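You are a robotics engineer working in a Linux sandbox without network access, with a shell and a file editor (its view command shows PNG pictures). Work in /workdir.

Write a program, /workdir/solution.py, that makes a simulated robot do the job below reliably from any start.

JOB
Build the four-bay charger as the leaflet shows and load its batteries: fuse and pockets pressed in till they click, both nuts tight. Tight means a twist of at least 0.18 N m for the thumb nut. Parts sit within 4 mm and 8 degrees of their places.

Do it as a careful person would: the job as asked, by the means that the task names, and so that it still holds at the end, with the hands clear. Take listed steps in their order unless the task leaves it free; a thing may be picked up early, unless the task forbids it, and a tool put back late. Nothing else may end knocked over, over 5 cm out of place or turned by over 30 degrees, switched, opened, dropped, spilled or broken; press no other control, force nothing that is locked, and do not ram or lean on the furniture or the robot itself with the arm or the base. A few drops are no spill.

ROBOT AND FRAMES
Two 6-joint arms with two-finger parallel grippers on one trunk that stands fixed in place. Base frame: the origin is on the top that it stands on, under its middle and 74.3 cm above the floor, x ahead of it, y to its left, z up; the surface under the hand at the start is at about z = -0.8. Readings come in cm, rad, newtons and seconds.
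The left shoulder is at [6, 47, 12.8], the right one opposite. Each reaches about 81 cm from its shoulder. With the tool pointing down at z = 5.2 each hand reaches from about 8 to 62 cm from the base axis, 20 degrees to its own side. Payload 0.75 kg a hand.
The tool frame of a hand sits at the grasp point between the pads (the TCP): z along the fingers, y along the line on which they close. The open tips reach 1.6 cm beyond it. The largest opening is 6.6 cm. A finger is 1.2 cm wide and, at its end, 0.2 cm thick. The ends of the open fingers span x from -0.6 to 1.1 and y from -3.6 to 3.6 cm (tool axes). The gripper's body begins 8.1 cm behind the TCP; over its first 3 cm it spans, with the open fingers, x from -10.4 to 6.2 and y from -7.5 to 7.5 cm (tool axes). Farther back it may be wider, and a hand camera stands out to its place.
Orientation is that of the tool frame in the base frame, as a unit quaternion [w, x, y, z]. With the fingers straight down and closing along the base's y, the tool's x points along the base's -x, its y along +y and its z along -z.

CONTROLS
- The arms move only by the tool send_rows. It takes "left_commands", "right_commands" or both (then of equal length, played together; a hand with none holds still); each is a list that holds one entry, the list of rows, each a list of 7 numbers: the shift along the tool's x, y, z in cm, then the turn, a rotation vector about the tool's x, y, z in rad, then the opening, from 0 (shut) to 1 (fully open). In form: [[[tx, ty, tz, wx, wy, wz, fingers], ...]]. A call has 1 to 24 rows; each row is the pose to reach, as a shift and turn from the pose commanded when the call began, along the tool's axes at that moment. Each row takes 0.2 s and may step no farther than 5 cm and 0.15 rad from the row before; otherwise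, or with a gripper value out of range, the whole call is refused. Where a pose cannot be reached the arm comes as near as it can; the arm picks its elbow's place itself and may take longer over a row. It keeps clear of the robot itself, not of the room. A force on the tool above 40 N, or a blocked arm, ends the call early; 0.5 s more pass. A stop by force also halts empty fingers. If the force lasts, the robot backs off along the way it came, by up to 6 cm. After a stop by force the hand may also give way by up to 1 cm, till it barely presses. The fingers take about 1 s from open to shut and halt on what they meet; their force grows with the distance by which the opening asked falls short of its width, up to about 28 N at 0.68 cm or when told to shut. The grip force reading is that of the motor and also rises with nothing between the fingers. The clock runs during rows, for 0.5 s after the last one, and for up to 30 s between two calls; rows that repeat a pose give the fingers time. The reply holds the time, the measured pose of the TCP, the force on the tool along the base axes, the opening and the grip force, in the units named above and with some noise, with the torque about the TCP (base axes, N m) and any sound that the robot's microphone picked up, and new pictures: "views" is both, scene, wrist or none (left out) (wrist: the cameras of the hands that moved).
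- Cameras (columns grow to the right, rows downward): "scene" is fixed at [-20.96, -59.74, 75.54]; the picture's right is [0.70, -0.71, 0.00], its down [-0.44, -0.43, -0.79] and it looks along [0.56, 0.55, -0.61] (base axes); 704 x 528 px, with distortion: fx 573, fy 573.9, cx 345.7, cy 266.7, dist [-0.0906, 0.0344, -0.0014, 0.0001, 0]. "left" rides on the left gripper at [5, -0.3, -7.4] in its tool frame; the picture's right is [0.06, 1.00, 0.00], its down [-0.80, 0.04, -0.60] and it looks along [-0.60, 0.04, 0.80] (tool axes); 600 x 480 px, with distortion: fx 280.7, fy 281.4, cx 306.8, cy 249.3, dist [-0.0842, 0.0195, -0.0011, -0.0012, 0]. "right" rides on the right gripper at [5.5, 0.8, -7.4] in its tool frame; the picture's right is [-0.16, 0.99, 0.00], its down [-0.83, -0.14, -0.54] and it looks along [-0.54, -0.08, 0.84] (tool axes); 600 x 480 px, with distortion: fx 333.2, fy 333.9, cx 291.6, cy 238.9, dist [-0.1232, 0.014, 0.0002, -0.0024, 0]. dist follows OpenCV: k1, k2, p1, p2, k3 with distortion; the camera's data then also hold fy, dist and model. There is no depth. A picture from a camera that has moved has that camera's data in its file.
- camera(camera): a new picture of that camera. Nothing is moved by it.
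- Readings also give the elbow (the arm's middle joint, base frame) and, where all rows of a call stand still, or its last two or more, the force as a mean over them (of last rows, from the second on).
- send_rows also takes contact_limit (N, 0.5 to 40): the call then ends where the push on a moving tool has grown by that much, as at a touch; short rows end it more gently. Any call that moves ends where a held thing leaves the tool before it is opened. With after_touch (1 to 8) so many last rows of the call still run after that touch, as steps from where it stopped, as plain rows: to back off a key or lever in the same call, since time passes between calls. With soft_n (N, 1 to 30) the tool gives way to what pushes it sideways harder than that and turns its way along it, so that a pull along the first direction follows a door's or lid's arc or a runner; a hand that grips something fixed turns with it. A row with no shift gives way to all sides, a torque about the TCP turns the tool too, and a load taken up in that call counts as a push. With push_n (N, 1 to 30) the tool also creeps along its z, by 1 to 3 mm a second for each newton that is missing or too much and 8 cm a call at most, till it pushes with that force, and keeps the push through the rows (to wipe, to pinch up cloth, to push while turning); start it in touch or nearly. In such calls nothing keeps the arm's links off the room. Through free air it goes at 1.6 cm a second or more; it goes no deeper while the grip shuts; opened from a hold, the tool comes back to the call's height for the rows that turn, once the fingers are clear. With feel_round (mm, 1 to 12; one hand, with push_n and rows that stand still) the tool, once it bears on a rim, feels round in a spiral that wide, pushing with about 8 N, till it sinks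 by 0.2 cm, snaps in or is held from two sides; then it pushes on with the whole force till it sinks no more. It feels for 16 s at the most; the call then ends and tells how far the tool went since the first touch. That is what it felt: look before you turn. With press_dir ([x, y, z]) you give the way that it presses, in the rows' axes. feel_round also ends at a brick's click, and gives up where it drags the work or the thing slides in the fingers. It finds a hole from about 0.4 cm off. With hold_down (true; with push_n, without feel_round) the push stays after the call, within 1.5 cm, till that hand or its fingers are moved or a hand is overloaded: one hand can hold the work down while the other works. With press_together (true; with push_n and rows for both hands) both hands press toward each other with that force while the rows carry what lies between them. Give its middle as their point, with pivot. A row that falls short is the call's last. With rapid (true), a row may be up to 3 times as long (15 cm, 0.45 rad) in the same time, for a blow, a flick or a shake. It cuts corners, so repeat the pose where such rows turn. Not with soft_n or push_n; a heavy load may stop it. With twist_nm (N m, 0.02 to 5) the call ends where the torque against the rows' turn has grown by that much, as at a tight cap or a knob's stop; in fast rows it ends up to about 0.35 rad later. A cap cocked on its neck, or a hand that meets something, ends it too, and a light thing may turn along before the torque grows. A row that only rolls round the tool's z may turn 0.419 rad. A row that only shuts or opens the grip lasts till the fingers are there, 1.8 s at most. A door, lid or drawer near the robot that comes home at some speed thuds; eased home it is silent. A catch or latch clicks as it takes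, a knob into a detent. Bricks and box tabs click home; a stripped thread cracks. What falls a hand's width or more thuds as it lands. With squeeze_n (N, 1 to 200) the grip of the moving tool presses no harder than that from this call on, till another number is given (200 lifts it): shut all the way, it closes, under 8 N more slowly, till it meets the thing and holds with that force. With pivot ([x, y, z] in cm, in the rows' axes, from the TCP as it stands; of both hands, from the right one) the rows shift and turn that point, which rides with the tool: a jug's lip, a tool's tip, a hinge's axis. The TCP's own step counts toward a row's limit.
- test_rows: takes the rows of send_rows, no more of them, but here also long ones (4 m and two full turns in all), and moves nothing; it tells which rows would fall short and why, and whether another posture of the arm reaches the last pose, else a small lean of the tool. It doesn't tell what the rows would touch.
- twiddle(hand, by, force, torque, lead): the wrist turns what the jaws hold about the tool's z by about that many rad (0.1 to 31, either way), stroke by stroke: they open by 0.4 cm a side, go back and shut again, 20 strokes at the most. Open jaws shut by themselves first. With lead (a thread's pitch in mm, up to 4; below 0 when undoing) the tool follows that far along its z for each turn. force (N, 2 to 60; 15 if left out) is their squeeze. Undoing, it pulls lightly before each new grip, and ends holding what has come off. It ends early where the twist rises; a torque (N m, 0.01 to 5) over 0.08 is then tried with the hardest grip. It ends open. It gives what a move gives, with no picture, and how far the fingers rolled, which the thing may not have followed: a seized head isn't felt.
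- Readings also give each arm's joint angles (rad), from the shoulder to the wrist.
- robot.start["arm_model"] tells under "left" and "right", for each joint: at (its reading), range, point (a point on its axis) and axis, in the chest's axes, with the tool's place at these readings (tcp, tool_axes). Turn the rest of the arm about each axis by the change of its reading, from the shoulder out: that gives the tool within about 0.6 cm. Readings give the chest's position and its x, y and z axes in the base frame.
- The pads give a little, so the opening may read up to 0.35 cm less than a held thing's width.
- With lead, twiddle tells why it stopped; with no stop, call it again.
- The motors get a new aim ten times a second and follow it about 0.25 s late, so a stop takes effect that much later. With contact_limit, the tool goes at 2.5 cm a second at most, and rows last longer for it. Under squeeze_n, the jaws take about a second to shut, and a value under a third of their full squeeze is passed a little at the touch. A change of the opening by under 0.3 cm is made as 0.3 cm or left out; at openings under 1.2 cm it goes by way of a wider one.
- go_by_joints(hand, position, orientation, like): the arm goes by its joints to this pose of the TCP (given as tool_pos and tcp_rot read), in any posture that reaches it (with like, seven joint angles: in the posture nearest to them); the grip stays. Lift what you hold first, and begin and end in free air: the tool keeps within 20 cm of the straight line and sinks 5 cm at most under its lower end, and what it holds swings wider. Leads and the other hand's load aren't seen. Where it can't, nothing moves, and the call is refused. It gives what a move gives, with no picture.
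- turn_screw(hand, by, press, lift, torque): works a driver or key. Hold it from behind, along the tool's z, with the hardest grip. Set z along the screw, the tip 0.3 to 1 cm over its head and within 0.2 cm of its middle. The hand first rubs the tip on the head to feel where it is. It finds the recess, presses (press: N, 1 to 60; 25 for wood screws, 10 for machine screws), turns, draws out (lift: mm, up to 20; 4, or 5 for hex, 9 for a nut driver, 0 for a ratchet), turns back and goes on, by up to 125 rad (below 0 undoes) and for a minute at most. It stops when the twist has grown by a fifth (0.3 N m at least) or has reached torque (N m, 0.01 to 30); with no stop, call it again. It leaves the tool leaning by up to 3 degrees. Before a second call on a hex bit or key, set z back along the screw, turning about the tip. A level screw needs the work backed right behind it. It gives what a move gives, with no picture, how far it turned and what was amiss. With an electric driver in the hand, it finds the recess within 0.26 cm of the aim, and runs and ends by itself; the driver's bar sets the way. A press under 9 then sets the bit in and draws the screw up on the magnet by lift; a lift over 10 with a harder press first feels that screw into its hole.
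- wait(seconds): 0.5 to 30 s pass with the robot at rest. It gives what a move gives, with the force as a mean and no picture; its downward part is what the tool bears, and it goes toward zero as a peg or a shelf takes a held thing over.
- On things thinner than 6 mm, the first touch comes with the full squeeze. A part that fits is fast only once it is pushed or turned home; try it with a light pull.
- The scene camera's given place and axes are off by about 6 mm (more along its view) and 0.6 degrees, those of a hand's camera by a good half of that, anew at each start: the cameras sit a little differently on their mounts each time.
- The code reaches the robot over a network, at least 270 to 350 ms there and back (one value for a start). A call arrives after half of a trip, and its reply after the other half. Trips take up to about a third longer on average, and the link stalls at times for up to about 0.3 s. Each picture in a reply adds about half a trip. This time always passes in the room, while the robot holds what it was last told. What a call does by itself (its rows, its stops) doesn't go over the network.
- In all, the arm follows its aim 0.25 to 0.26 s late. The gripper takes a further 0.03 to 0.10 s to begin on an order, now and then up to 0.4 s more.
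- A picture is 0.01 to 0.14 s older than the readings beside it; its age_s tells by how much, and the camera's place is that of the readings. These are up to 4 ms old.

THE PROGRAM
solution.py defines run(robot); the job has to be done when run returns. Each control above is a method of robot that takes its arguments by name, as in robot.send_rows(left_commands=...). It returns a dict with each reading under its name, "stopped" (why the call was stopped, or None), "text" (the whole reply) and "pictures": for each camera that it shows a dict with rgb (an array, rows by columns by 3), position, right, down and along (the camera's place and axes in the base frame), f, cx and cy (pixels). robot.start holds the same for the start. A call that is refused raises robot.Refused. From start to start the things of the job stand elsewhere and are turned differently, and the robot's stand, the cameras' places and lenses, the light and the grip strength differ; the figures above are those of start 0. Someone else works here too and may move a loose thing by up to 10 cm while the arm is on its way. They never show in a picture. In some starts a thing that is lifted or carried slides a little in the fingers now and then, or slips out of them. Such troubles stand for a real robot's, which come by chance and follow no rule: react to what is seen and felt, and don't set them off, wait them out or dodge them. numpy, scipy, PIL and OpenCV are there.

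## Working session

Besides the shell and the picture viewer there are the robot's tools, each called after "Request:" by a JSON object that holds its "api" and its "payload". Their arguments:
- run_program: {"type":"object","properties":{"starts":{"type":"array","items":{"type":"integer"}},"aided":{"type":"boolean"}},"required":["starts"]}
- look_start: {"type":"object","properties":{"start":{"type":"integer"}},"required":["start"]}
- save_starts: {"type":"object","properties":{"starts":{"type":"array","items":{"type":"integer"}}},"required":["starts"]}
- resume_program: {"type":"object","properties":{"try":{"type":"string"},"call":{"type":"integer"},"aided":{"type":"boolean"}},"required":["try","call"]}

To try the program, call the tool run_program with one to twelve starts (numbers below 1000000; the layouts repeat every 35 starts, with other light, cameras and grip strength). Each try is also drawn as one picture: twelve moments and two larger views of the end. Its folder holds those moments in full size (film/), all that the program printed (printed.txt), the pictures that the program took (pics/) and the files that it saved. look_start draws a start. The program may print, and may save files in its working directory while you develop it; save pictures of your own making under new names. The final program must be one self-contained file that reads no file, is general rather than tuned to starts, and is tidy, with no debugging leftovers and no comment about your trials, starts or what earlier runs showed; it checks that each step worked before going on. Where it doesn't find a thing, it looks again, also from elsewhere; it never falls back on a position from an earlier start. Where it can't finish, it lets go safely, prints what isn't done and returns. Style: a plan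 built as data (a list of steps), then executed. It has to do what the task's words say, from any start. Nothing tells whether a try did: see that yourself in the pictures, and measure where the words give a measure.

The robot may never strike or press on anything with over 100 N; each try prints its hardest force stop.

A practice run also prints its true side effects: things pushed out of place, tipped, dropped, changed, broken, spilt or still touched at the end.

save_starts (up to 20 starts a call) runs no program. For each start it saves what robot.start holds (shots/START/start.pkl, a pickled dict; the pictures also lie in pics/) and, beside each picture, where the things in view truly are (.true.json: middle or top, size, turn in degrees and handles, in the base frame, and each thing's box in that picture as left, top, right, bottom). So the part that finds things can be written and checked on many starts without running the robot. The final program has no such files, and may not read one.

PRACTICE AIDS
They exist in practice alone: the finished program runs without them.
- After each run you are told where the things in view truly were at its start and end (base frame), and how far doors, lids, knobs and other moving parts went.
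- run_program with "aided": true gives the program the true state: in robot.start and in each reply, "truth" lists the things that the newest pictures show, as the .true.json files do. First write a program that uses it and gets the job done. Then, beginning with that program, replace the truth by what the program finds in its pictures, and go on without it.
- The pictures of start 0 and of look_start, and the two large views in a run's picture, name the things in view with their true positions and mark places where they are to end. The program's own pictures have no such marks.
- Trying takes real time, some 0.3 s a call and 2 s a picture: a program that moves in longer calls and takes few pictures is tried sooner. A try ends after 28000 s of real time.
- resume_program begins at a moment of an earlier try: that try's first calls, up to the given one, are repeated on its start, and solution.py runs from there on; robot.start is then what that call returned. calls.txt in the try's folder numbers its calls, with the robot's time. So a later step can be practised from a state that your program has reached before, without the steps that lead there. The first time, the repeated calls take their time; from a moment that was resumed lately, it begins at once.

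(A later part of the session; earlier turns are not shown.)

```bash
cd /workdir && cat src/i_detect.py src/j_world.py
```

```text
# --------------------------------------------------------------------------
# Finding things in a set of views
# --------------------------------------------------------------------------

BENCH = np.array([[-6.0, -60.0], [72.0, 70.0]])    # corners of the area that the arms can work in


def table_colour(view):
    """The commonest colour where the view shows the bench."""
    rays = view.window.rays[view.window.room > 0]
    eye, down = view.pose[:3, 3], rays @ view.pose[:3, :3].T
    spots = eye[:2] + down[:, :2] * eye[2] / np.maximum(-down[:, 2:], 1e-3)
    inside = ((spots > (8, -55)) & (spots < (55, 55))).all(1)
    colours = view.picture.colours(view.picture.project(rays[inside] if inside.sum() > 200 else rays))
    light = colours.mean(1)
    return np.median(colours[light >= 0.6 * np.percentile(light, 85)], axis=0) + 1


def grain(sharp, soft):
    """Tones in which fine contrast takes the place of lightness."""
    return np.concatenate([np.minimum(3 * np.abs(sharp - soft)[..., :1], 0.4), sharp[..., 1:]], -1)


def top_view(views, corners, height, cell, grainy=False):
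    """The views laid over each other on a level plane: what lies at that height comes out sharp."""
    xs, ys = (np.arange(low, high, cell, dtype=np.float32) for low, high in np.transpose(corners))
    points = np.stack([*np.meshgrid(xs, ys), np.full((len(ys), len(xs)), height, np.float32)], -1)
    total, weights = np.zeros(points.shape, np.float32), np.full(points.shape[:2], 1e-4, np.float32)
    for view in views:
        seen = carry(inverse(view.pose).astype(np.float32), points)
        far = norm(seen)
        steep = (view.pose[2, 3] - height) / far
        near = (steep > 0.55) & (seen[..., 2] > 0.55 * far)
        weight = np.minimum(view.window.margins(seen[near]) / 20, 1) ** 2 * (25 * steep[near] / far[near]) ** 2
        pixels = view.picture.project(seen[near])
        found = view.picture.tones(pixels, 0.7 if grainy else 4 * cell)
        total[near] += weight[:, None] * (grain(found, view.picture.tones(pixels, 2.0)) if grainy else found)
        weights[near] += weight
    shown = (ndimage.find_objects((weights > 1e-3).astype(int)) or [np.s_[:1, :1]])[0]
    return points[shown], cv2.GaussianBlur(total[shown] / weights[shown][..., None], (0, 0), 0.7)


class Rest:
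    """One way in which a kind of thing can lie on a level floor, with its look from above."""

    def __init__(self, kind, turn=(0, 0, 0), floor=0.0, focus=None, cell=0.25, grainy=False):
        self.kind, self.cell, self.grainy = kind, cell, grainy
        corners = kind.model.corners @ rot(turn).T
        low, high = corners.min(0), corners.max(0)
        self.pose = pose([*-(low + high)[:2] / 2, floor - low[2]], rot(turn))
        self.half = (high - low)[:2] / 2
        self.focus = floor + (high[2] - low[2] if focus is None else focus)
        upright = abs(self.pose[2, 2]) > 0.9
        period = 2 * math.pi / (len(kind.twins) if upright else 1)
        count = 1 if upright and kind.round else int(period * max(norm(self.half) / cell / 2.5, 4))
        self.yaws = np.arange(count) * period / count

    def pattern(self):
        """What `top_view` shows of the thing (three layers), and where that counts (the fourth)."""
        reach = int((norm(self.half) + 1) / self.cell)
        steps = (np.arange(4 * reach + 2) / 2 - reach - 0.25) * self.cell
        points = np.stack([*np.meshgrid(steps, steps), np.full((len(steps),) * 2, self.focus)], -1)
        layers = []
        for bearing in np.arange(8) * math.pi / 4:
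            eye = rot(Z * bearing) @ (35, 0, 60)
            colours = cast([Body(self.kind.look, shifted(self.pose, -eye))], unit(points - eye).reshape(-1, 3))[1]
            found = tones(colours / TABLE).reshape(points.shape)
            layers.append(grain(found, cv2.GaussianBlur(found, (0, 0), 1.3)) if self.grainy else found)
        counts = (np.abs(points[..., :2]) < self.half + 0.8).all(-1)
        blurred = cv2.GaussianBlur(np.mean(layers, 0), (0, 0), 1.6)
        return cv2.resize(np.dstack([blurred, counts]), None, fx=0.5, fy=0.5, interpolation=cv2.INTER_AREA)

    def candidates(self, views, corners, floor, size, count):
        """The poses at which the views look most like the thing, with their likeness."""
        points, picture = top_view(views, corners, floor + self.focus * size, self.cell * size, self.grainy)
        light, power = picture[..., 0].copy(), (picture ** 2).sum(2)
        side, scores = len(self.pattern), []
        layers = [k for k in range(3) if np.ptp(self.pattern[..., k]) > 0.1]
        for yaw in self.yaws:
            spun = cv2.warpAffine(self.pattern, cv2.getRotationMatrix2D((side // 2,) * 2, -yaw / DEG, 1), (side, side))
            wanted, weight = spun[..., :3], spun[..., 3] / spun[..., 3].sum()
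            wanted[..., 0] -= (wanted[..., 0] * weight).sum()
            common = sum(cv2.filter2D(picture[..., k], -1, wanted[..., k] * weight) for k in layers)
            found = cv2.filter2D(power, -1, weight) - cv2.filter2D(light, -1, weight) ** 2
            own = ((wanted ** 2).sum(2) * weight).sum()
            scores.append(common / np.sqrt(own * (np.abs(found) + 0.1 * own)))
        best, yaws = np.max(scores, 0), self.yaws[np.argmax(scores, 0)]
        peaks = np.argwhere(best == ndimage.maximum_filter(best, 7))
        peaks = peaks[np.argsort(-best[tuple(peaks.T)])[:count]]
        local = pose(self.pose[:3, 3] * size, self.pose[:3, :3])
        return [(float(best[i, j]), pose([*points[i, j, :2], floor], rot(Z * yaws[i, j])) @ local) for i, j in peaks]


USUAL_RESTS = {
    CHASSIS: Rest(CHASSIS, focus=1.6, cell=0.5), COVER: Rest(COVER, focus=COVER_TOP, cell=0.6),
    PACK_RACK: Rest(PACK_RACK, focus=4.0, cell=0.4), CARD_RACK: Rest(CARD_RACK, focus=RACK_FLOOR, cell=0.4),
    PACK: Rest(PACK, floor=RACK_FLOOR, focus=6.7), CARD: Rest(CARD, floor=RACK_FLOOR, focus=3.6),
    SUPPLY: Rest(SUPPLY, cell=0.3, grainy=True), POCKET: Rest(POCKET, QUARTER * X, focus=1.5), FAN: Rest(FAN, focus=3.0),
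    CAPACITOR: Rest(CAPACITOR), FUSE: Rest(FUSE, QUARTER * Y), NUT: Rest(NUT, cell=0.2), HOLDER: Rest(HOLDER, focus=1.0),
}


def nearby(body, bodies):
    """Those of the bodies (all in a camera's frame) that overlap the first one in the picture."""
    def extent(one):
        return math.asin(min(one.radius / norm(one.middle), 1)) + 2 * (one.radius > norm(one.middle))
    return [other for other in bodies if angle(body.middle, other.middle) < extent(body) + extent(other)]


def knurled(picture, nut):
    """Whether the rim shows the scallops of a thumb nut."""
    turns = np.arange(180) * 2 * math.pi / 180
    rims = np.array([[(r * math.cos(a), r * math.sin(a), NUT.model.high[2]) for a in turns] for r in (1.08, 1.15, 1.22)])
    waves = np.abs(np.fft.rfft(picture.colours(picture.project(nut.points(rims))).mean((0, 2))))
    return waves[NUT_SCALLOPS] > 2.2 * np.median(waves[NUT_SCALLOPS - 4:NUT_SCALLOPS + 5])


@dataclass(eq=False)
class Find:
    """A pose at which a kind of thing may lie, and how well (0 to 1) its edges and colours agree with the views."""
    kind: Kind
    pose: np.ndarray
    score: float = 0.0


def witnesses(body, views, bodies, count):
    """The views that show a body best, each with what else stands about it."""
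    ranked = []
    for view in views:
        seen = body.seen_from(view.pose)
        if view.window.margins(seen.middle) > 0:
            others = view.fingers + nearby(seen, [other.seen_from(view.pose) for other in bodies])
            share = Surface(view.picture, seen, others).share
            if share > 0.3:
                ranked.append((share / norm(seen.middle), view, others))
    return [entry[1:] for entry in sorted(ranked, key=lambda entry: -entry[0])[:count]]


def examine(kind, where, size, witnessed):
    """Fits a thing that rests on a level floor to a few views, and scores it by the better half of them."""
    level = adjoint(pose(turn=where[:3, :3].T))
    doubt = level @ spread((0.3, 0.3, 0.06), (0.5, 0.5, min(25 / kind.model.radius, 8))) @ level.T
    slack, marks = np.pad(spread(0.07, 0.15), (0, 1)), [0.0]
    for view, others in witnessed:
        guess = Body(kind.look, where, size).seen_from(view.pose)
        result = fit(view.picture, guess, np.pad(doubt, (0, 1)) + slack, others, 200)
        if result.match > 0.35:
            information, gradient = result.told(guess, slack)
            doubt = np.linalg.inv(np.linalg.inv(doubt) + information[:6, :6])
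            where = where @ nudge(doubt @ gradient[:6])
            doubt *= 2
    for view, others in witnessed:
        result = fit(view.picture, Body(kind.look, where, size).seen_from(view.pose), slack, others, 200)
        mark = result.match * math.sqrt(Surface(view.picture, result.body, others).match())
        marks.append(mark / 3 if kind is NUT and not knurled(view.picture, result.body) else mark)
    return Find(kind, where, float(np.mean(sorted(marks)[-max(len(marks) // 2, 2):])))


def half_turned(kind, where, size):
    """The pose of a thing turned about the vertical through its middle."""
    middle = pose(carry(where, kind.model.middle * size))
    return middle @ turned(math.pi * Z) @ inverse(middle) @ where


def bare_table(view):
    """Which pixels of a view, at a third of its size, belong to wide and even patches of the table's colour."""
    small = cv2.resize(smoothed(view.picture, 1.0), None, fx=1 / 3, fy=1 / 3, interpolation=cv2.INTER_AREA)
    found = tones(small / view.white)
    slope = np.hypot(*(norm(change) for change in np.gradient(found, axis=(0, 1))))
    patches = ndimage.label((slope < 0.025) & (np.abs(found[..., 0] + 0.07) < 0.25) & (norm(found[..., 1:]) < 0.12))[0]
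    return (patches > 0) & (np.bincount(patches.ravel())[patches] > 0.02 * patches.size)


def carve(views, bodies, cells, floor, levels=30):
    """How high (cm) unknown things may stand on the cells: no higher than where the table is seen past them."""
    points = np.concatenate(np.broadcast_arrays(cells[..., None, :1], cells[..., None, 1:],
                                                floor + 0.5 + np.arange(levels)[:, None]), -1).astype(np.float32)
    looks, clears = np.zeros(points.shape[:-1]), np.zeros(points.shape[:-1])
    for view in views:
        bare, picture = bare_table(view), view.picture
        far = cast([body.seen_from(view.pose) for body in bodies], view.window.rays.reshape(-1, 3))[0]
        far = ndimage.minimum_filter(far.reshape(view.window.room.shape), 3)
        far = cv2.resize(far, bare.shape[::-1], interpolation=cv2.INTER_NEAREST)
        room = 3 * ndimage.distance_transform_edt(bare | (far < 500))
        seen = carry(inverse(view.pose).astype(np.float32), points)
        shown = view.window.margins(seen) > 12
        column, row = (picture.project(seen[shown]) / 3).astype(int).T
        distance = norm(seen[shown])
        passed = distance < np.where(bare, 1e3, far)[row, column] + 1
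        looks[shown] += passed
        clears[shown] += passed & (room[row, column] * distance > 0.5 * picture.focal[0])
    return np.cumprod(clears <= 0.2 * looks, -1).sum(-1)


# --------------------------------------------------------------------------
# The things on the bench
# --------------------------------------------------------------------------

class Thing:
    def __init__(self, kind, belief):
        self.kind, self.belief = kind, belief
        self.found = self.fast = self.fitted = False
        self.frame = Frame(belief, belief.table, np.eye(4), np.zeros((6, 6)))

    @property
    def pose(self):
        return self.frame.pose

    @property
    def body(self):
        return Body(self.kind.model, self.pose, self.belief.size)

    @property
    def boxes(self):
        return boxes_at(self.pose, self.kind.middles * self.belief.size, self.kind.halves * self.belief.size)


class World:
    KIT = {CHASSIS: 1, COVER: 1, PACK: 4, PACK_RACK: 1, CARD: 4, CARD_RACK: 1, SUPPLY: 1, POCKET: 4, FAN: 1,
           CAPACITOR: 1, FUSE: 1, NUT: 2, HOLDER: 1}

    def __init__(self, rig):
        self.rig, self.belief = rig, rig.belief
        self.things = [Thing(kind, self.belief) for kind, count in self.KIT.items() for _ in range(count)]
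        self.chassis, self.cover = self.things[:2]
        self.terrain = None
        self.feet = np.vstack([upright_boxes(np.eye(4), TRUNK)]
                              + [upright_boxes(pose(arm.chain.shoulder * (1, 1, 0)), ARM_FOOT) for arm in rig.arms])

    @property
    def floor(self):
        return self.belief.table.pose[2, 3]

    def bodies(self, *but):
        return [thing.body for thing in self.things if thing.found and thing not in but]

    def clutter(self, arm=None, but=None):
        """What is in the way; with an arm given, the other arm too.  Before the bench is mapped, all that is low."""
        boxes = [self.feet] + ([ball_boxes(self.rig.other(arm).balls())] if arm else [])
        if not self.terrain:
            return Clutter(boxes + [upright_boxes(np.eye(4), UNMAPPED)], 10.0)
        boxes += [thing.boxes for thing in self.things if thing.found and thing is not but]
        return Clutter(boxes, self.floor, self.terrain)

    def map_terrain(self, views):
        """Maps what is neither a known thing nor the robot.  What reaches to the back is a leaning leaflet."""
        cells = Terrain.CELLS
        heights = carve(views, self.bodies(), cells, self.floor) - 1.5
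        solid = ndimage.median_filter(heights, 3) > 3
        behind = np.cumsum(np.cumprod(solid[::-1], 0)[::-1], 0) * (np.abs(cells[..., 1]) < 58)
        heights = np.where(behind > 0, np.minimum(heights, behind / math.tan(LEAFLET_LEAN)), heights)
        ground = np.concatenate([cells, np.full_like(cells, (self.floor + 0.5, 0))], -1)
        known = Clutter([thing.boxes for thing in self.things if thing.found]).gaps(ground)
        heights[(known < np.where(behind > 0, 1.0, 1.8)) | (heights < 1)] = 0
        heights[(Clutter([self.feet]).gaps(ground) < 2.5) | ((cells[..., 0] < 18) & (heights > 12))] = 0
        heights[-1] = 40
        self.terrain = Terrain(heights, self.floor)

    def sight(self, view, thing, least=0.42, fewest=25):
        """Fits a thing to a view; the filter learns from the fit if it is good.  Returns the fit or None."""
        belief, arm = self.belief, view.arm
        relative, jacobian = belief.relation(arm.camera, thing.frame)
        jacobian = np.vstack([jacobian, np.eye(1, Belief.ROOM)])
        guess, radius = Body(thing.kind.model, relative, belief.size), thing.kind.model.radius
        others = view.fingers + nearby(guess, [body.seen_from(arm.camera.pose) for body in self.bodies(thing)])
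        slack = np.diag([0.012] * 3 + [0.012 / radius] * 3 + [0.025 / radius]) ** 2
        result = fit(view.picture, guess, 2 * jacobian @ belief.covariance @ jacobian.T + slack, others, rivals=4)
        if result.match < least or result.points < fewest:
            return None
        belief.learn(jacobian, *result.told(guess, slack))
        return result

    def calibrate(self, views):
        """Learns the errors of the arms from those of the views that show the chassis."""
        stands = [(arm.joints.read, arm.joints.load) for arm in self.rig.arms]
        corners = self.chassis.body.points(CHASSIS.middles)
        shares = [np.mean(view.window.margins(carry(inverse(view.pose), corners)) > 0) for view in views]
        waiting, used = [views[k] for k in np.argsort(shares)[::-1] if shares[k] > 0.4], []
        for view in waiting * 2:
            view.arm.stand(view.angles, view.load)
            if view not in used and self.sight(view, self.chassis, 0.58, 150):
                used.append(view)
        for arm, stand in zip(self.rig.arms, stands):
            arm.stand(*stand)
        return used

    def spot_chassis(self, views):
        """Finds the chassis before the arms are calibrated, in one view at a time."""
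        middle = np.array([[28.0, y, 0.0] for y in (-10, 0, 10, 20)])
        for view in sorted(views, key=lambda one: -one.window.margins(carry(inverse(one.pose), middle)).sum()):
            for likeness, where in USUAL_RESTS[CHASSIS].candidates([view], BENCH, self.floor, self.belief.size, 1):
                guess = Body(CHASSIS.model, where, self.belief.size).seen_from(view.pose)
                if likeness > 0.45 and fit(view.picture, guess, np.pad(spread(1.2, 3), (0, 1)), view.fingers).match > 0.6:
                    self.chassis.frame.put(self.belief.table, where, spread((2, 2, 0), (0, 0, 4)))
                    self.chassis.found = self.chassis.fitted = True
                    return
        raise Trouble("the chassis is not to be seen")

    def lose(self, thing):
        """The thing is not where it was thought to be; that place is kept as a hint."""
        thing.frame.attach(self.belief.table)
        thing.found = False

    def missing(self, kind):
        return [thing for thing in self.things if thing.kind is kind and not thing.found]

    def taken(self, kind, where):
        """Whether a thing at that pose would stand in something else."""
        boxes = [self.feet] + [thing.boxes for thing in self.things if thing.found and thing.kind not in RACKS.get(kind, ())]
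        core = carry(where, (0.6 * kind.shell + 0.4 * kind.model.middle) * self.belief.size)
        return Clutter(boxes).gaps(np.pad(core, ((0, 0), (0, 1)))).min() < 0

    def guesses(self, rest, views, corners):
        """Poses worth trying for a thing: the places in its rack, then what looks like it from above."""
        size = self.belief.size
        if rest.kind in RACKS and rest is USUAL_RESTS[rest.kind]:
            kind, pitch = RACKS[rest.kind]
            for rack in self.present(kind):
                for slot in (*SLOTS, -1, 0, 1):
                    yield rack.pose @ pose(np.array([slot * pitch, 0, RACK_FLOOR]) * size, rot(Z * QUARTER * (kind is PACK_RACK)))
        for _, where in rest.candidates(views, corners, self.floor, size, 200):
            yield where

    def present(self, kind):
        return [thing for thing in self.things if thing.kind is kind and thing.found]

    def search(self, rests, views, corners, most=10):
        """Looks in the views for the missing things that may lie in those ways."""
        size, finds = self.belief.size, []
        for rest in rests:
            kind, wanted, tried = rest.kind, len(self.missing(rest.kind)), []
            for where in self.guesses(rest, views, corners) if wanted else ():
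                if sum(find.score > SURE for find in tried) >= wanted or len(tried) >= wanted + most:
                    break
                spot = carry(where, kind.model.middle * size)
                if self.taken(kind, where) or any(norm(spot - carry(find.pose, kind.model.middle * size)) < 1.5
                                                  for find in tried if find.score > SURE):
                    continue
                witnessed = witnesses(Body(kind.model, where, size), views, self.bodies(), 5)
                find = examine(kind, where, size, witnessed)
                if find.score > DOUBTFUL / 2 and rest.yaws[-1] > math.pi:
                    other = examine(kind, half_turned(kind, find.pose, size), size, witnessed)
                    find = max(find, other, key=lambda one: one.score)
                tried.append(find)
            finds += tried
        for find in sorted(finds, key=lambda one: -one.score):
            if find.score > DOUBTFUL and not self.taken(find.kind, find.pose):
                for thing in self.missing(find.kind)[:1]:
                    thing.frame.put(self.belief.table, find.pose, spread((0.25, 0.25, 0.1), (0.5, 0.5, 3)))
                    thing.found = True
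        return finds


LEAFLET_LEAN = 30 * DEG
UNMAPPED = [(80, 0, 60, 300, 0, 34), (90, 0, 50, 300, 0, 200), (35, -90, 70, 56, 0, 24)]
SURE, DOUBTFUL = 0.47, 0.35
RACKS = {CARD: (CARD_RACK, 3.6), PACK: (PACK_RACK, 4.6)}
```

```bash
cd /workdir && cat src/k_grips.py src/l_survey.py
```

```text
# --------------------------------------------------------------------------
# Choosing grips, and places to set a thing down for a new grip
# --------------------------------------------------------------------------

PINCH = np.array([0.28, 0.0, 1.35])    # the point between the fingertips, in the tool's frame
BACK_OFF = 5.0                         # cm along the fingers from where a thing is looked at to its grip

# Where the fingertips may pinch: point, closing axis, width, and how unwelcome that grip is.
PINCH_SITES = {
    CARD: [((0, 0, 2.8), X, 0.8, 0), ((0, 0, 3.3), X, 0.8, 0.4), ((0, 0, 0.6), Y, 4.6, 3)],
    SUPPLY: [((x, 0, 2.1), Y, 4.0, abs(x) / 2) for x in (-1.5, 0, 1.5)] + [((0, 0, 1.7), Z, 3.4, 1)],
    FAN: [((0, 0, 2.8), Y, 4.0, 0), ((0, 0, 3.1), X, 1.2, 0.5), ((0, 0, 2.0), Z, 4.0, 1)],
    CAPACITOR: [((0, 0, 2.5), rot(Z * k * math.pi / 6) @ X, 2.0, 0) for k in range(6)],
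    FUSE: [((0, y, 2.4), X, 0.84, abs(y)) for y in (-0.6, 0, 0.6)]
    + [((x, y, 1.69), Z, 3.38, 0) for x in (-0.3, 0.3) for y in (-0.5, 0.5)]
    + [((x, 0, 2.4), Y, 2.9, 0) for x in (-0.3, 0.3)],
    COVER: [((0, 0, 6.2), Y, 1.23, 0)],
    NUT: [((0, 0, 0.8), rot(Z * k * math.pi / 6) @ X, 2.33, 0) for k in range(6)],
    POCKET: [((x, 0, 2.2), Y, 2.27, abs(x) / 2) for x in (-1.6, -0.8, 0, 0.8, 1.6)]
    + [((x, 0, 1.715), Z, 3.43, abs(x) / 8) for x in (-2.0, -1.0, 0, 1.0, 2.0)],
    PACK: [((0, 0, 5.7), Y, 1.46, 0), ((0, 0, 5.0), X, 5.9, 4)],
}


@dataclass
class Move:
    """One carry: the arm, the tool's pose in the thing's frame, the width held, and where the thing goes."""
    arm: Arm
    grip: np.ndarray
    width: float
    target: np.ndarray
    cost: float
    final: bool


class Grips:
    """All the grips on a kind of thing."""

    def __init__(self, kind, size, arm):
        own, found = Clutter([boxes_at(np.eye(4), kind.middles * size, kind.halves * size)]), []
        for point, axis, width, cost in PINCH_SITES[kind]:
            start = X if abs(axis[2]) > 0.9 else -Z
            for closing, pitch in itertools.product((axis, -axis), np.arange(0, 360, 7.5) * DEG):
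                along = rot(axis * pitch) @ start
                grip = pose(np.array(point) * size, np.stack([np.cross(closing, along), closing, along], 1))
                found.append((grip @ pose(-PINCH * (kind is not NUT, 1, 1)), width * size, cost))
        clear = [own.gaps(placed_balls(grip, arm.hand_balls(width + 0.8))).min() > 0.1 for grip, width, _ in found]
        self.poses, self.widths, self.costs = (np.array(column)[clear] for column in zip(*found))

    def add(self, grip, width):
        self.poses = np.concatenate([self.poses, [grip]])
        self.widths, self.costs = np.append(self.widths, width), np.append(self.costs, np.inf)


def stances(kind):
    """The poses, for size 1, in which a thing stands on a floor, each with the slope at which it would tip."""
    found = []
    for turn in [0 * X] if kind is COVER else [0 * X, QUARTER * X, -QUARTER * X, QUARTER * Y, -QUARTER * Y, math.pi * X]:
        corners = (kind.model.corners - kind.model.middle) @ rot(turn).T
        height = -corners[:, 2].min()
        sole = corners[corners[:, 2] < 0.05 - height, :2]
        found.append((pose(height * Z, rot(turn)) @ pose(-kind.model.middle),
                      min(sole.max(0).min(), -sole.min(0).max()) / height))
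    return found


class Planner:
    """Finds the next carry that brings a thing toward its seat."""

    def __init__(self, world, thing, shunned=()):
        self.world, self.thing, self.arms = world, thing, world.rig.arms
        self.grips = Grips(thing.kind, world.belief.size, self.arms[0])
        self.clutter = world.clutter(but=thing)
        holders = np.array([arm.held is thing for arm in self.arms])
        if holders.any():
            self.grips.add(inverse(thing.frame.local.value), self.arms[holders.argmax()].width)
            self.taking = np.where(holders[:, None] & np.isinf(self.grips.costs), 0.0, np.inf)
        else:
            self.taking = self.costs(thing.pose[None], 3.0)[:, 0] + self.grips.costs
        for move in shunned:
            self.taking[self.arms.index(move.arm)] += 1.5 * (np.abs(self.grips.poses - move.grip).max((1, 2)) < 0.3)

    def costs(self, places, lift, wanted=None):
        """How awkward each grip is for each arm (arm x place x grip); infinite where it cannot be done."""
        tools = places[:, None] @ self.grips.poses
        tilts = np.arccos(np.clip(-tools[..., 2, 2], -1, 1))
        costs = np.full((2, *tilts.shape), np.inf)
        for number, arm in enumerate(self.arms):
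            place, grip = np.nonzero((tilts < 72 * DEG) & (True if wanted is None else np.isfinite(wanted[number])))
            at = tools[place, grip]
            angles = arm.chain.solve(np.array([at, at @ pose(-BACK_OFF * Z), shifted(at, lift * Z)]))
            room = arm.chain.room(angles - arm.joints.offset.value).min(0)
            swing = np.abs(angles - angles[0]).max((0, 2))
            for width in np.unique(self.grips.widths):
                some = np.flatnonzero((room > 0.08) & (swing < 0.6) & (np.abs(angles[0, :, 3]) < 2.0)
                                      & (self.grips.widths[grip] == width))
                hand = arm.hand_balls(min(width + 0.9, FULL_OPENING))
                balls = np.concatenate([placed_balls(at[some], hand), arm.limb_balls(angles[0, some])], 1)
                spare = ((self.clutter.gaps(balls) + 0.05) / (0.12 + 0.25 * balls[..., 3])).min(1)
                some, spare = some[spare > 1], spare[spare > 1]
                clear = (arm.gaps(angles[1:, some], self.clutter, width + 0.9, loaded=False) > 0.3).all(0)
                some, spare = some[clear], spare[clear]
                costs[number, place[some], grip[some]] = (
                    (tilts[place[some], grip[some]] / (45 * DEG)) ** 2 + 1.5 / np.minimum(spare, 2.4)
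                    + 0.1 / np.minimum(room[some], 0.4) + swing[some] + 0.2 * angles[0, some, 3] ** 2
                    + (norm(at[some, :3, 3] - arm.chain.shoulder) / 70) ** 4)
        return costs

    def move(self, totals, places, final=False):
        arm, place, grip = np.unravel_index(np.argmin(totals), totals.shape)
        return Move(self.arms[arm], self.grips.poses[grip], self.grips.widths[grip], places[place],
                    totals[arm, place, grip], final)

    def stopovers(self, count):
        """Random poses in which the thing stands on a free part of the bench, and how unwelcome they are."""
        kind, size, random = self.thing.kind, self.world.belief.size, self.world.rig.random
        steady = [(pose(where[:3, 3] * size, where[:3, :3]), slope) for where, slope in stances(kind) if slope > 0.16]
        chosen = random.integers(len(steady), size=8 * count)
        floors = np.tile(pose(self.world.floor * Z), (len(chosen), 1, 1))
        floors[:, :2, 3] = random.uniform((8, -36), (52, 50), (len(chosen), 2))
        floors[:, :3, :3] = spins(2, random.uniform(0, 2 * math.pi, len(chosen)))
        places, slopes = floors @ np.array([steady[k][0] for k in chosen]), np.array([steady[k][1] for k in chosen])
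        beside = Clutter([self.clutter.boxes], terrain=self.clutter.terrain)
        free = beside.gaps(placed_balls(places, np.pad(kind.shell * size, ((0, 0), (0, 1))))).min(1) > 2.5
        return places[free][:count], 0.3 / slopes[free][:count]

    def plan(self, seat, lift):
        """The first carry of the best way to the seat; failing that, a carry to a more open place."""
        seats = seat @ np.array(self.thing.kind.twins)
        seating = 1.5 * self.costs(seats, lift)
        best = self.move(self.taking[:, None] + seating, seats, final=True)
        if best.cost < 9:
            return best
        places, wobbles = self.stopovers(900)
        onward = seating.min(1) + self.grips.costs
        setting = self.taking[:, None] + self.costs(places, 3.0, self.taking) + wobbles[:, None]
        useful = np.isfinite(setting).any((0, 2))
        places, setting = places[useful], setting[:, useful]
        if useful.any():
            remaining = (onward[:, None] + self.costs(places, 3.0, onward)).min((0, 2))
            if not np.isfinite(remaining).any():
                remaining = 20 + norm(places[:, :2, 3] - (25, 0)) / 5 + self.world.rig.random.random(len(places))
            best = min(best, self.move(setting + remaining[:, None], places), key=lambda move: move.cost)
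        if not np.isfinite(best.cost) or not np.isfinite(onward).any():
            raise Trouble(f"no grip brings the {self.thing.kind.name} to its seat")
        return best


# --------------------------------------------------------------------------
# Looking round the bench
# --------------------------------------------------------------------------

class Lookout:
    """Moves the hand cameras about to find things."""

    def __init__(self, world):
        self.world, self.rig = world, world.rig

    def park(self, arm):
        home = np.array([-0.1 * np.sign(arm.chain.shoulder[1]), -0.5, 1.8, 0, 1.5, 0])
        if stride(arm.joints.true, home) > 6:
            arm.travel(home, self.world.clutter(arm, arm.held))

    def go(self, arm, angles):
        self.park(self.rig.other(arm))
        arm.travel(angles, self.world.clutter(arm, arm.held))

    def tour(self, arm, points, distances, count):
        """Views of the points from several sides."""
        self.park(self.rig.other(arm))
        arm.opening, views = FULL_OPENING, []
        window = Window(arm, arm.fingers_seen(FULL_OPENING))
        for angles in covering_views(arm, window, points, distances, self.world.clutter(arm), count):
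            try:
                self.go(arm, angles)
                views.append(arm.look())
            except Trouble as trouble:
                print(f"One view is left out: {trouble}.")
        return views

    def sweep(self, count):
        """Views of the whole bench."""
        views = []
        for arm in self.rig.arms:
            side = np.sign(arm.chain.shoulder[1])
            points = [(x, y * side, 2.0) for x in range(-2, 66, 4) for y in range(-6, 62, 4) if x > 15 or y < 37]
            views += self.tour(arm, np.array(points), (25, 40), count)
        return views

    def survey(self):
        """Calibrates the arms on the chassis, finds the parts and maps what else stands about."""
        world, belief = self.world, self.rig.belief
        views = self.sweep(14)
        world.spot_chassis(views)
        for arm in self.rig.arms[::-1]:
            views += self.tour(arm, world.chassis.body.points(CHASSIS.middles), (22, 40), 5)
        unknown = belief.covariance.copy()
        world.calibrate(views)
        belief.covariance = 0.3 * unknown
        world.calibrate(views)
        for kinds in ([COVER, CARD_RACK, PACK_RACK], [PACK, CARD], [HOLDER, SUPPLY, FAN, CAPACITOR, FUSE, POCKET, NUT]):
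            world.search([USUAL_RESTS[kind] for kind in kinds], views, BENCH)
        world.map_terrain(views)
```

```bash
cd /workdir && cat src/m_work.py tools/tr.py tools/dev.py tools/rec.py tools/ck.py tools/replay.py
```

```text
# --------------------------------------------------------------------------
# The plan, and fitting one part
# --------------------------------------------------------------------------

@dataclass(frozen=True)
class Step:
    """One part: its kind, what it goes onto, its seat there, the seat's depth, and how it is made fast."""
    kind: Kind
    base: Kind
    seat: tuple
    depth: float
    fastening: str = "lower"
    approach: float = 2.5    # cm above the rim from which it comes straight down


PLAN = [
    *(Step(CARD, CHASSIS, (*seat, PLATE), 0.97) for seat in CARD_SEATS),
    Step(SUPPLY, CHASSIS, (*SUPPLY_SEAT, PLATE), 0.76),
    Step(CAPACITOR, CHASSIS, (*CAPACITOR_SEAT, PLATE), 0.89),
    Step(FAN, CHASSIS, (*FAN_SEAT, PLATE), 0.96),
    Step(FUSE, CHASSIS, (*FUSE_SEAT, PLATE), 1.17, "press"),
    Step(COVER, CHASSIS, (0, 0, PLATE), 1.3, approach=7.5),
    *(Step(NUT, CHASSIS, (*stud, PLATE + COVER_TOP), 1.2, "screw") for stud in STUDS),
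    *(Step(POCKET, COVER, (*bay, COVER_TOP - POCKET_FOOT), POCKET_FOOT, "press") for bay in BAYS),
    *(Step(PACK, COVER, (*bay, COVER_TOP - POCKET_FOOT + POCKET_FLOOR), 2.43) for bay in BAYS),
]


class Fitting:
    """Carries out one step of the plan."""

    CARRIES = 12
    SLIDE = spread((0.2, 0.05, 0.2), (1, 4, 1))     # how a held thing may have slid in the fingers
    NUDGE = spread((0.15, 0.15, 0), (0, 0, 0.7))    # how the work may have slid on the bench

    def __init__(self, lookout, step):
        self.lookout, self.world, self.rig, self.step = lookout, lookout.world, lookout.rig, step
        self.base = self.world.chassis if step.base is CHASSIS else self.world.cover
        self.thing = self.move = self.arm = None
        self.shunned = []

    # ---- where things are

    @property
    def seat(self):
        return self.base.pose @ pose(np.array(self.step.seat) * self.rig.belief.size)

    @property
    def rim(self):
        return self.step.depth * self.rig.belief.size

    @property
    def target(self):
        return self.seat if self.move.final else self.move.target

    @property
    def height(self):
        return self.thing.pose[2, 3] - self.target[2, 3]

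    @property
    def foot(self):
        """The middle of the held thing's underside, in the tool's frame."""
        return self.thing.frame.local.value[:3, 3]

    @property
    def entered(self):
        offset = between(self.seat, self.thing.pose)
        return norm(offset[:2]) < 0.6 and -1 < offset[2] < self.rim - 0.17

    def above(self, height):
        """The tool's pose at which the held thing is so far above its target."""
        return shifted(self.target, height * Z) @ inverse(self.thing.frame.local.value)

    def opening_at(self, tool):
        """The opening that leaves the fingers most room between the thing and its neighbours."""
        clutter = self.world.clutter(but=self.thing)
        openings = np.minimum(self.move.width + np.array([2.0, 1.6, 1.2, 0.9, 0.7]), FULL_OPENING)
        return max(openings, key=lambda opening: round(min(
            (opening - self.move.width) / 2, clutter.gaps(placed_balls(tool, self.arm.hand_balls(opening))).min()), 1))

    def look_at_load(self, slid=1.0):
        view = self.arm.look()
        for wider in (slid, 9):
            self.thing.frame.loosen(wider * self.SLIDE, self.arm.tool.pose @ pose(PINCH))
            if self.world.sight(view, self.thing):
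                return view
        raise Trouble("it is not to be seen in the fingers")

    def look_at_work(self, view):
        seen = [self.world.sight(view, thing) for thing in (self.world.cover, self.world.chassis) if thing.fitted]
        if not any(seen) and self.step.kind is not COVER:
            raise Trouble("the work is not where it was")

    # ---- the parts of a carry

    def grasp(self):
        arm, thing, move = self.arm, self.thing, self.move
        arm.opening = self.opening_at(thing.pose @ move.grip)
        self.lookout.go(arm, arm.angles_for(thing.pose @ move.grip @ pose(-BACK_OFF * Z)))
        if not self.world.sight(arm.look(), thing):
            self.world.lose(thing)
            raise Trouble("it is not where it was")
        tool = thing.pose @ move.grip
        arm.glide(tool @ pose(-BACK_OFF / 2 * Z))
        arm.glide(tool, 0.5)
        short = arm.tool.pose[2, 3] - tool[2, 3]
        if short > 0.12:
            arm.dip(PINCH, short)
        arm.set_opening(0)
        if abs(arm.width + 0.1 - move.width) > 0.2 + 0.06 * move.width:
            arm.set_opening(self.opening_at(tool))
            self.world.lose(thing)
            raise Trouble("the fingers did not get hold of it")
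        thing.frame.attach(arm.tool)
        thing.frame.loosen(spread(0.15, 3), arm.tool.pose @ pose(PINCH))
        arm.held = thing

    def lift(self):
        self.arm.glide(shifted(self.arm.tool.pose, 3 * Z), 0.5)
        self.look_at_load()

    def set_down(self):
        arm = self.arm
        self.lookout.go(arm, arm.angles_for(self.above(3)))
        self.look_at_load()
        arm.glide(self.above(1.2), 0.5)
        arm.glide(self.above(0), 0.3)
        arm.dip(self.foot, max(self.height, 0) + 0.1)
        self.release(self.rig.belief.table)
        self.thing.frame.put(self.rig.belief.table, self.target, spread((0.25, 0.25, 0.05), (0.5, 0.5, 3)))

    def insert(self):
        """Lines the thing up over its seat and brings it past the rim."""
        arm = self.arm
        self.lookout.go(arm, arm.angles_for(self.above(self.rim + self.step.approach)))
        self.look_at_work(self.look_at_load())

        def poise():
            return arm.poised(self.above(self.rim), self.foot, 1.0)

        arm.glide(arm.chain.tool(poise()), 0.5)
        arm.settle(poise(), self.foot, 0.08)
        self.look_at_work(self.look_at_load(0.1))
        arm.settle(poise(), self.foot, 0.04)
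        arm.dip(self.foot, max(self.height - self.rim, 0) + 0.4)
        if not self.entered:
            arm.dip(self.foot, 0.3)
        if not self.entered:
            arm.push(8, feel_round=3)
        self.world.chassis.frame.loosen(self.NUDGE)
        if not self.entered:
            raise Trouble("it came down on the rim")

    def lower(self):
        self.arm.glide(self.above(-0.15), 0.3)
        if self.height > 0.2:
            self.arm.dip(self.foot, 0.4)
        if self.height > 0.2:
            self.arm.push(10, feel_round=3)
        self.thing.fast = True

    def press(self):
        raise Trouble("todo")

    def screw(self):
        raise Trouble("todo")

    def release(self, support):
        arm = self.arm
        self.thing.frame.attach(support)
        arm.held, arm.joints.load = None, 0.0
        arm.play([arm.aim_for(arm.joints.true)])
        arm.set_opening(self.opening_at(arm.tool.pose))
        arm.glide(arm.tool.pose @ pose(-BACK_OFF * Z))

    def check(self):
        """Looks whether the thing sits in its seat."""
        view = self.arm.look()
        self.thing.frame.loosen(spread((0.1, 0.1, 0.2), 6 / self.thing.kind.model.radius))
        self.look_at_work(view)
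        if not self.world.sight(view, self.thing):
            self.world.lose(self.thing)
            raise Trouble("it is not to be seen in its seat")
        offset = between(self.seat, self.thing.pose)
        if norm(offset[:3]) > 0.3 or norm(offset[3:5]) > 7 * DEG or not self.thing.fast:
            raise Trouble("it is not home yet")
        self.thing.fitted = True

    # ---- the whole step

    def choose(self):
        """The part that is easiest to bring to the seat, and its next carry."""
        lift, options = self.rim + self.step.approach, []
        loose = [thing for thing in self.world.present(self.step.kind) if not thing.fitted]
        for thing in [self.thing] if self.thing in loose else loose:
            try:
                options.append((Planner(self.world, thing, self.shunned).plan(self.seat, lift), thing))
            except Trouble:
                continue
        if not options:
            raise Trouble("no grip brings it to its seat" if loose else "it is not to be found")
        self.move, self.thing = min(options, key=lambda option: option[0].cost)
        self.arm = self.move.arm
        if self.move.final:
            twin = inverse(self.move.target) @ self.seat
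            self.thing.frame.relabel(twin)
            self.move.grip = inverse(twin) @ self.move.grip

    def carry(self):
        self.choose()
        if not self.arm.held:
            self.grasp()
            if not (self.move.final and self.entered):
                self.lift()
        if not self.move.final:
            self.set_down()
            return
        if not self.entered:
            self.insert()
        getattr(self, self.step.fastening)()
        self.release(self.base.frame)
        self.check()

    def recover(self):
        raise Trouble("todo")

    def run(self):
        for _ in range(self.CARRIES):
            try:
                self.carry()
            except Trouble as trouble:
                print(f"The {self.step.kind.name}: {trouble}.")
                self.recover()
            if self.thing and self.thing.fitted:
                return
        raise Trouble(f"the {self.step.kind.name} could not be fitted")


"""dev only: logging hooks and a driver with checkpoints"""
from x import *
import dev,traceback
IMS=[];ROB=[None];LOG=open('log.txt','w')
def log(*a):print('%4d'%ROB[0].n,*a,file=LOG,flush=True)
dev.print=lambda *a:(log('!!',*a),print(ROB[0].n,*a))
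def hook(cls,name,after=None,before=None):
    g=getattr(cls,name)
    def w(s,*a,**k):
        b=before(s,*a,**k) if before else None
        r=g(s,*a,**k)
        if after:after(s,r,b,*a,**k)
        return r
    setattr(cls,name,w)
LAST=[None];_fit=dev.fit
def fit2(*a,**k):LAST[:]=[_fit(*a,**k),a];return LAST[0]
MODELS={id(v.model):k for k,v in vars(dev).items() if isinstance(v,Kind)};MODELS.update({id(m):k for k,m in FINGERS.items()});SIG=open('sights.pkl','wb')
pb=lambda b:(MODELS[id(b.model)],b.pose,b.size)
dev.fit=fit2
def a_sight(s,r,b,view,t,*a):
    if not s.terrain:return
    F=LAST[0];log('   sight',t.kind.name,'ok' if r else 'FAIL','%.2f n%d s%.1f'%(F.match,F.points,F.strain),f(between(b,t.frame.local.value)))
    A=LAST[1];pickle.dump((ROB[0].n,ROB[0].k,pb(A[1]),A[2],[pb(x) for x in A[3]]),SIG);SIG.flush()
    cv2.imwrite('o_%04d_%s.jpg'%(ROB[0].n,t.kind.name[:4]),overlay(view.picture,[F.body],view.fingers,1,False))
hook(World,'sight',a_sight,lambda s,v,t,*a:t.frame.local.value)
def part(s):return '%s F%s w%.2f'%(f(between(s.target,s.thing.pose)),s.arm.force.round().astype(int),s.arm.width)
tl=lambda P:round(angle(P[:3,2],-Z)/DEG)
hook(Fitting,'choose',lambda s,r,b:log('CARRY',s.step.kind.name,s.arm.side,'final' if s.move.final else 'via %s'%s.move.target[:2,3].round(),'from',s.thing.pose[:2,3].round(),'tilt',tl(s.thing.pose@s.move.grip),tl(s.target@s.move.grip),'w%.2f cost %.1f'%(s.move.width,s.move.cost)))
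hook(Fitting,'grasp',lambda s,r,b:log('  grasp',f(between(s.thing.pose@s.move.grip,s.arm.tool.pose)),'w%.2f'%s.arm.width))
for n in('insert','lower','press','screw','check'):hook(Fitting,n,lambda s,r,b,n=n:log('  '+n,part(s)))
hook(Fitting,'release',None,lambda s,*a:log('  release',part(s)))
CUR=[None]
def cur():return part(CUR[0]) if CUR[0] and CUR[0].arm and CUR[0].arm.held else ''
hook(Arm,'dip',lambda s,r,b,p,d:log('   dip %.2f'%d,cur()))
hook(Arm,'settle',lambda s,r,b,g,p,t:log('   settle',ROB[0].n-b,'%.3f'%s.astray(g,p)),lambda s,*a:ROB[0].n)
hook(Arm,'push',lambda s,r,b,*a,**k:log('   push',a,k,cur()))
def a_call(s,r,b,c,**k):
    e=extra(r) if c!='camera' else ''
    if e:log('   >>',c,e)
hook(Rig,'call',a_call)
def begin(robot,ck=None):
    R=ROB[0]=Rec(robot)
    if ck:
        L,k=restore(glob.glob('/workdir/runs/'+ck+'_*.pkl')[0],R)
    else:
        L,k=Lookout(World(Rig(R))),0;L.survey();save((L,0),R,'0');log('size %.3f missing'%L.rig.belief.size,[t.kind.name for t in L.world.things if not t.found])
    return R,L,k
def drive(robot,ck=None,until=99):
    t0=time.process_time();R,L,k=begin(robot,ck)
    for i in range(k,min(len(PLAN),until)):
        log('STEP',i);CUR[0]=Fitting(L,PLAN[i])
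        try:CUR[0].run()
        except Trouble as e:print('GAVE UP at step',i,e);break
        except Exception:traceback.print_exc(-3,sys.stdout);break
        save((L,i+1),R,str(i+1))
    else:print('DONE')
    print('cpu %.0f'%(time.process_time()-t0))
import glob,os,sys,pickle,time,json
sys.path.insert(0,'/workdir/tools')
for _f in sorted(glob.glob('/workdir/src/*.py')):
    exec(compile(open(_f).read(),_f,'exec'),globals())
from mont import mont
np.set_printoptions(linewidth=200,suppress=True,precision=2)
def overlay(pic,bodies,others=(),zoom=2,crop=True,size=None):
    O=[Outline(pic,b,[x for x in bodies if x is not b]+list(others),1500) for b in bodies]
    P=np.concatenate([o.pixel for o in O]+[np.zeros((0,2))])
    lo,hi=np.zeros(2,int),pic.extent
    if crop and len(P):
        lo=np.maximum(P.min(0)-18,0).astype(int);hi=np.minimum(P.max(0)+18,pic.extent).astype(int)
    if size: zoom=min(size/(hi-lo).max(),8)
    im=pic.raw[lo[1]:hi[1],lo[0]:hi[0],::-1]
    im=(255*(im/255.)**0.7).astype(np.uint8)
    im=cv2.resize(im,None,fx=zoom,fy=zoom,interpolation=cv2.INTER_CUBIC)
    for o in O:
        for p,c in zip(o.pixel,o.clear):
            q=((p-lo+.5)*zoom-.5)
            cv2.circle(im,(int(q[0]*16),int(q[1]*16)),10 if zoom>2.5 else 2,(0,0,255) if c else (0,255,0),-1,cv2.LINE_AA,4)
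    return im
def bundle(builder,P,free,views,rounds=4,cov=None,prior=0.15,verbose=True):
    """views: list of dict(pic,body,others[,guess,cov]); refines shape parameters P"""
    P0=dict(P)
    for r in range(rounds):
        M=Model(builder(P))
        D=[]
        for k in free:
            Q=dict(P);Q[k]+=1e-3
            D.append((np.concatenate([s.corners for s in builder(Q)])-M.corners)*1e3)
        D=np.array(D)
        H=np.eye(len(free))/prior**2;g=np.array([P0[k]-P[k] for k in free])/prior**2;ms=[]
        w=[2.5,1.8,1.2,1.0,.8,.8,.8,.8][r]
        for v in views:
            b=v.get('guess',v['body']);b=Body(M,b.pose,b.size);C=v.get('cov',cov)
            f=fit(v['pic'],b,C,v.get('others',()));v['body']=f.body;v['match']=f.match;ms.append(f.match)
            o=Outline(v['pic'],f.body,v.get('others',()),1200)
            if len(o)<8: continue
            off,st=o.peaks(v['pic'],5);sup=st*np.exp(-.5*(off/w)**2);bi=sup.argmax(1);rows=np.arange(len(o))
            W=sup[rows,bi]*o.worth/(0.35+0.1*np.bincount(o.edge)[o.edge]);res=off[rows,bi]
            e=M.edge_ends[o.edge]
            dP=D[:,e[:,0]]*(1-o.share[:,None])+D[:,e[:,1]]*o.share[:,None]
            Jp=np.einsum('knj,nj->nk',dP,o.pull[:,:3])*f.body.size
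            J=o.pull;Ci=np.linalg.inv(C+1e-10*np.eye(7));A=np.linalg.inv((J.T*W)@J+Ci);B=(Jp.T*W)@J
            d=np.r_[between(f.body.pose,b.pose),b.size-f.body.size]
            H+=(Jp.T*W)@Jp-B@A@B.T;g+=Jp.T@(W*res)-B@A@(J.T@(W*res)+Ci@d)
        d=np.linalg.solve(H,g)
        for k,x in zip(free,d):P[k]+=x
        if verbose:print('round',r,'match %.3f'%np.mean(ms),'step %.3f'%np.abs(d).max())
    sd=np.sqrt(np.diag(np.linalg.inv(H)))
    print(', '.join('%s=%.3f(%d)'%(k,P[k],round(s*1000)) for k,s in zip(free,sd)))
    return P
"""dev only: wraps the robot, records every call"""
import pickle,cv2,numpy as np,time
def pack(o):
    o=dict(o);P={}
    for k,p in o.get('pictures',{}).items():
        p=dict(p);p['rgb']=cv2.imencode('.png',np.ascontiguousarray(p['rgb']),[cv2.IMWRITE_PNG_COMPRESSION,1])[1];P[k]=p
    o['pictures']=P;return o
def unpack(o):
    o=dict(o);o['pictures']={k:dict(p,rgb=cv2.imdecode(p['rgb'],1)) for k,p in o.get('pictures',{}).items()};return o
class Rec:
    def __init__(s,r):
        s.r=r;s.start=r.start;s.Refused=r.Refused;s.f=open('rec.pkl','wb');s.n=0;s.k=-1;s.last=r.start;s.put('start',{},r.start)
    def put(s,n,a,o): s.k+=1;pickle.dump((n,a,pack(o) if isinstance(o,dict) else o),s.f);s.f.flush()
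    def __getattr__(s,n):
        def f(**a):
            try:o=getattr(s.r,n)(**a)
            except s.Refused as e: s.put(n,a,str(e));raise
            s.n+=1;s.last=o;s.put(n,a,o);return o
        return f
def load(path):
    f=open(path,'rb');L=[]
    try:
        while 1:L.append(pickle.load(f))
    except (EOFError,pickle.UnpicklingError):return L
class Replay:
    class Refused(Exception):pass
    def __init__(s,path):s.L=load(path);s.start=unpack(s.L[0][2]);s.i=0
    def __getattr__(s,n):
        def f(**a):
            s.i+=1;m,_,o=s.L[s.i];assert m==n,(s.i,m,n)
            if isinstance(o,str):raise s.Refused(o)
            return unpack(o)
        return f
"""dev only: checkpoints of the program's state"""
from dev import *
import dev,io
from rec import Rec
def _consts():
    G=vars(dev);D={k:v for k,v in G.items() if isinstance(v,Kind)}
    D.update({'step%d'%i:s for i,s in enumerate(G.get('PLAN',[]))});return D
def save(obj,robot,tag):
    ids={id(v):k for k,v in _consts().items()};ids[id(robot)]='robot'
    class P(pickle.Pickler):
        def persistent_id(s,o):return ids.get(id(o))
    with open(f'ck_{tag}_{robot.n}.pkl','wb') as f:P(f).dump(obj)
def restore(path,robot):
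    D=dict(_consts(),robot=robot)
    class U(pickle.Unpickler):
        def persistent_load(s,k):return D[k]
    if robot is not None:robot.n=int(path.split('_')[-1][:-4])
    return U(open(path,'rb')).load()
import sys,os;sys.path.insert(0,'/workdir/tools')
d=sys.argv[1];o='/workdir/tmp/re_'+d;os.makedirs(o,exist_ok=True);os.chdir(o)
import tr,rec
tr.drive(rec.Replay(f'/workdir/runs/{d}/rec.pkl'),*sys.argv[2:])
```

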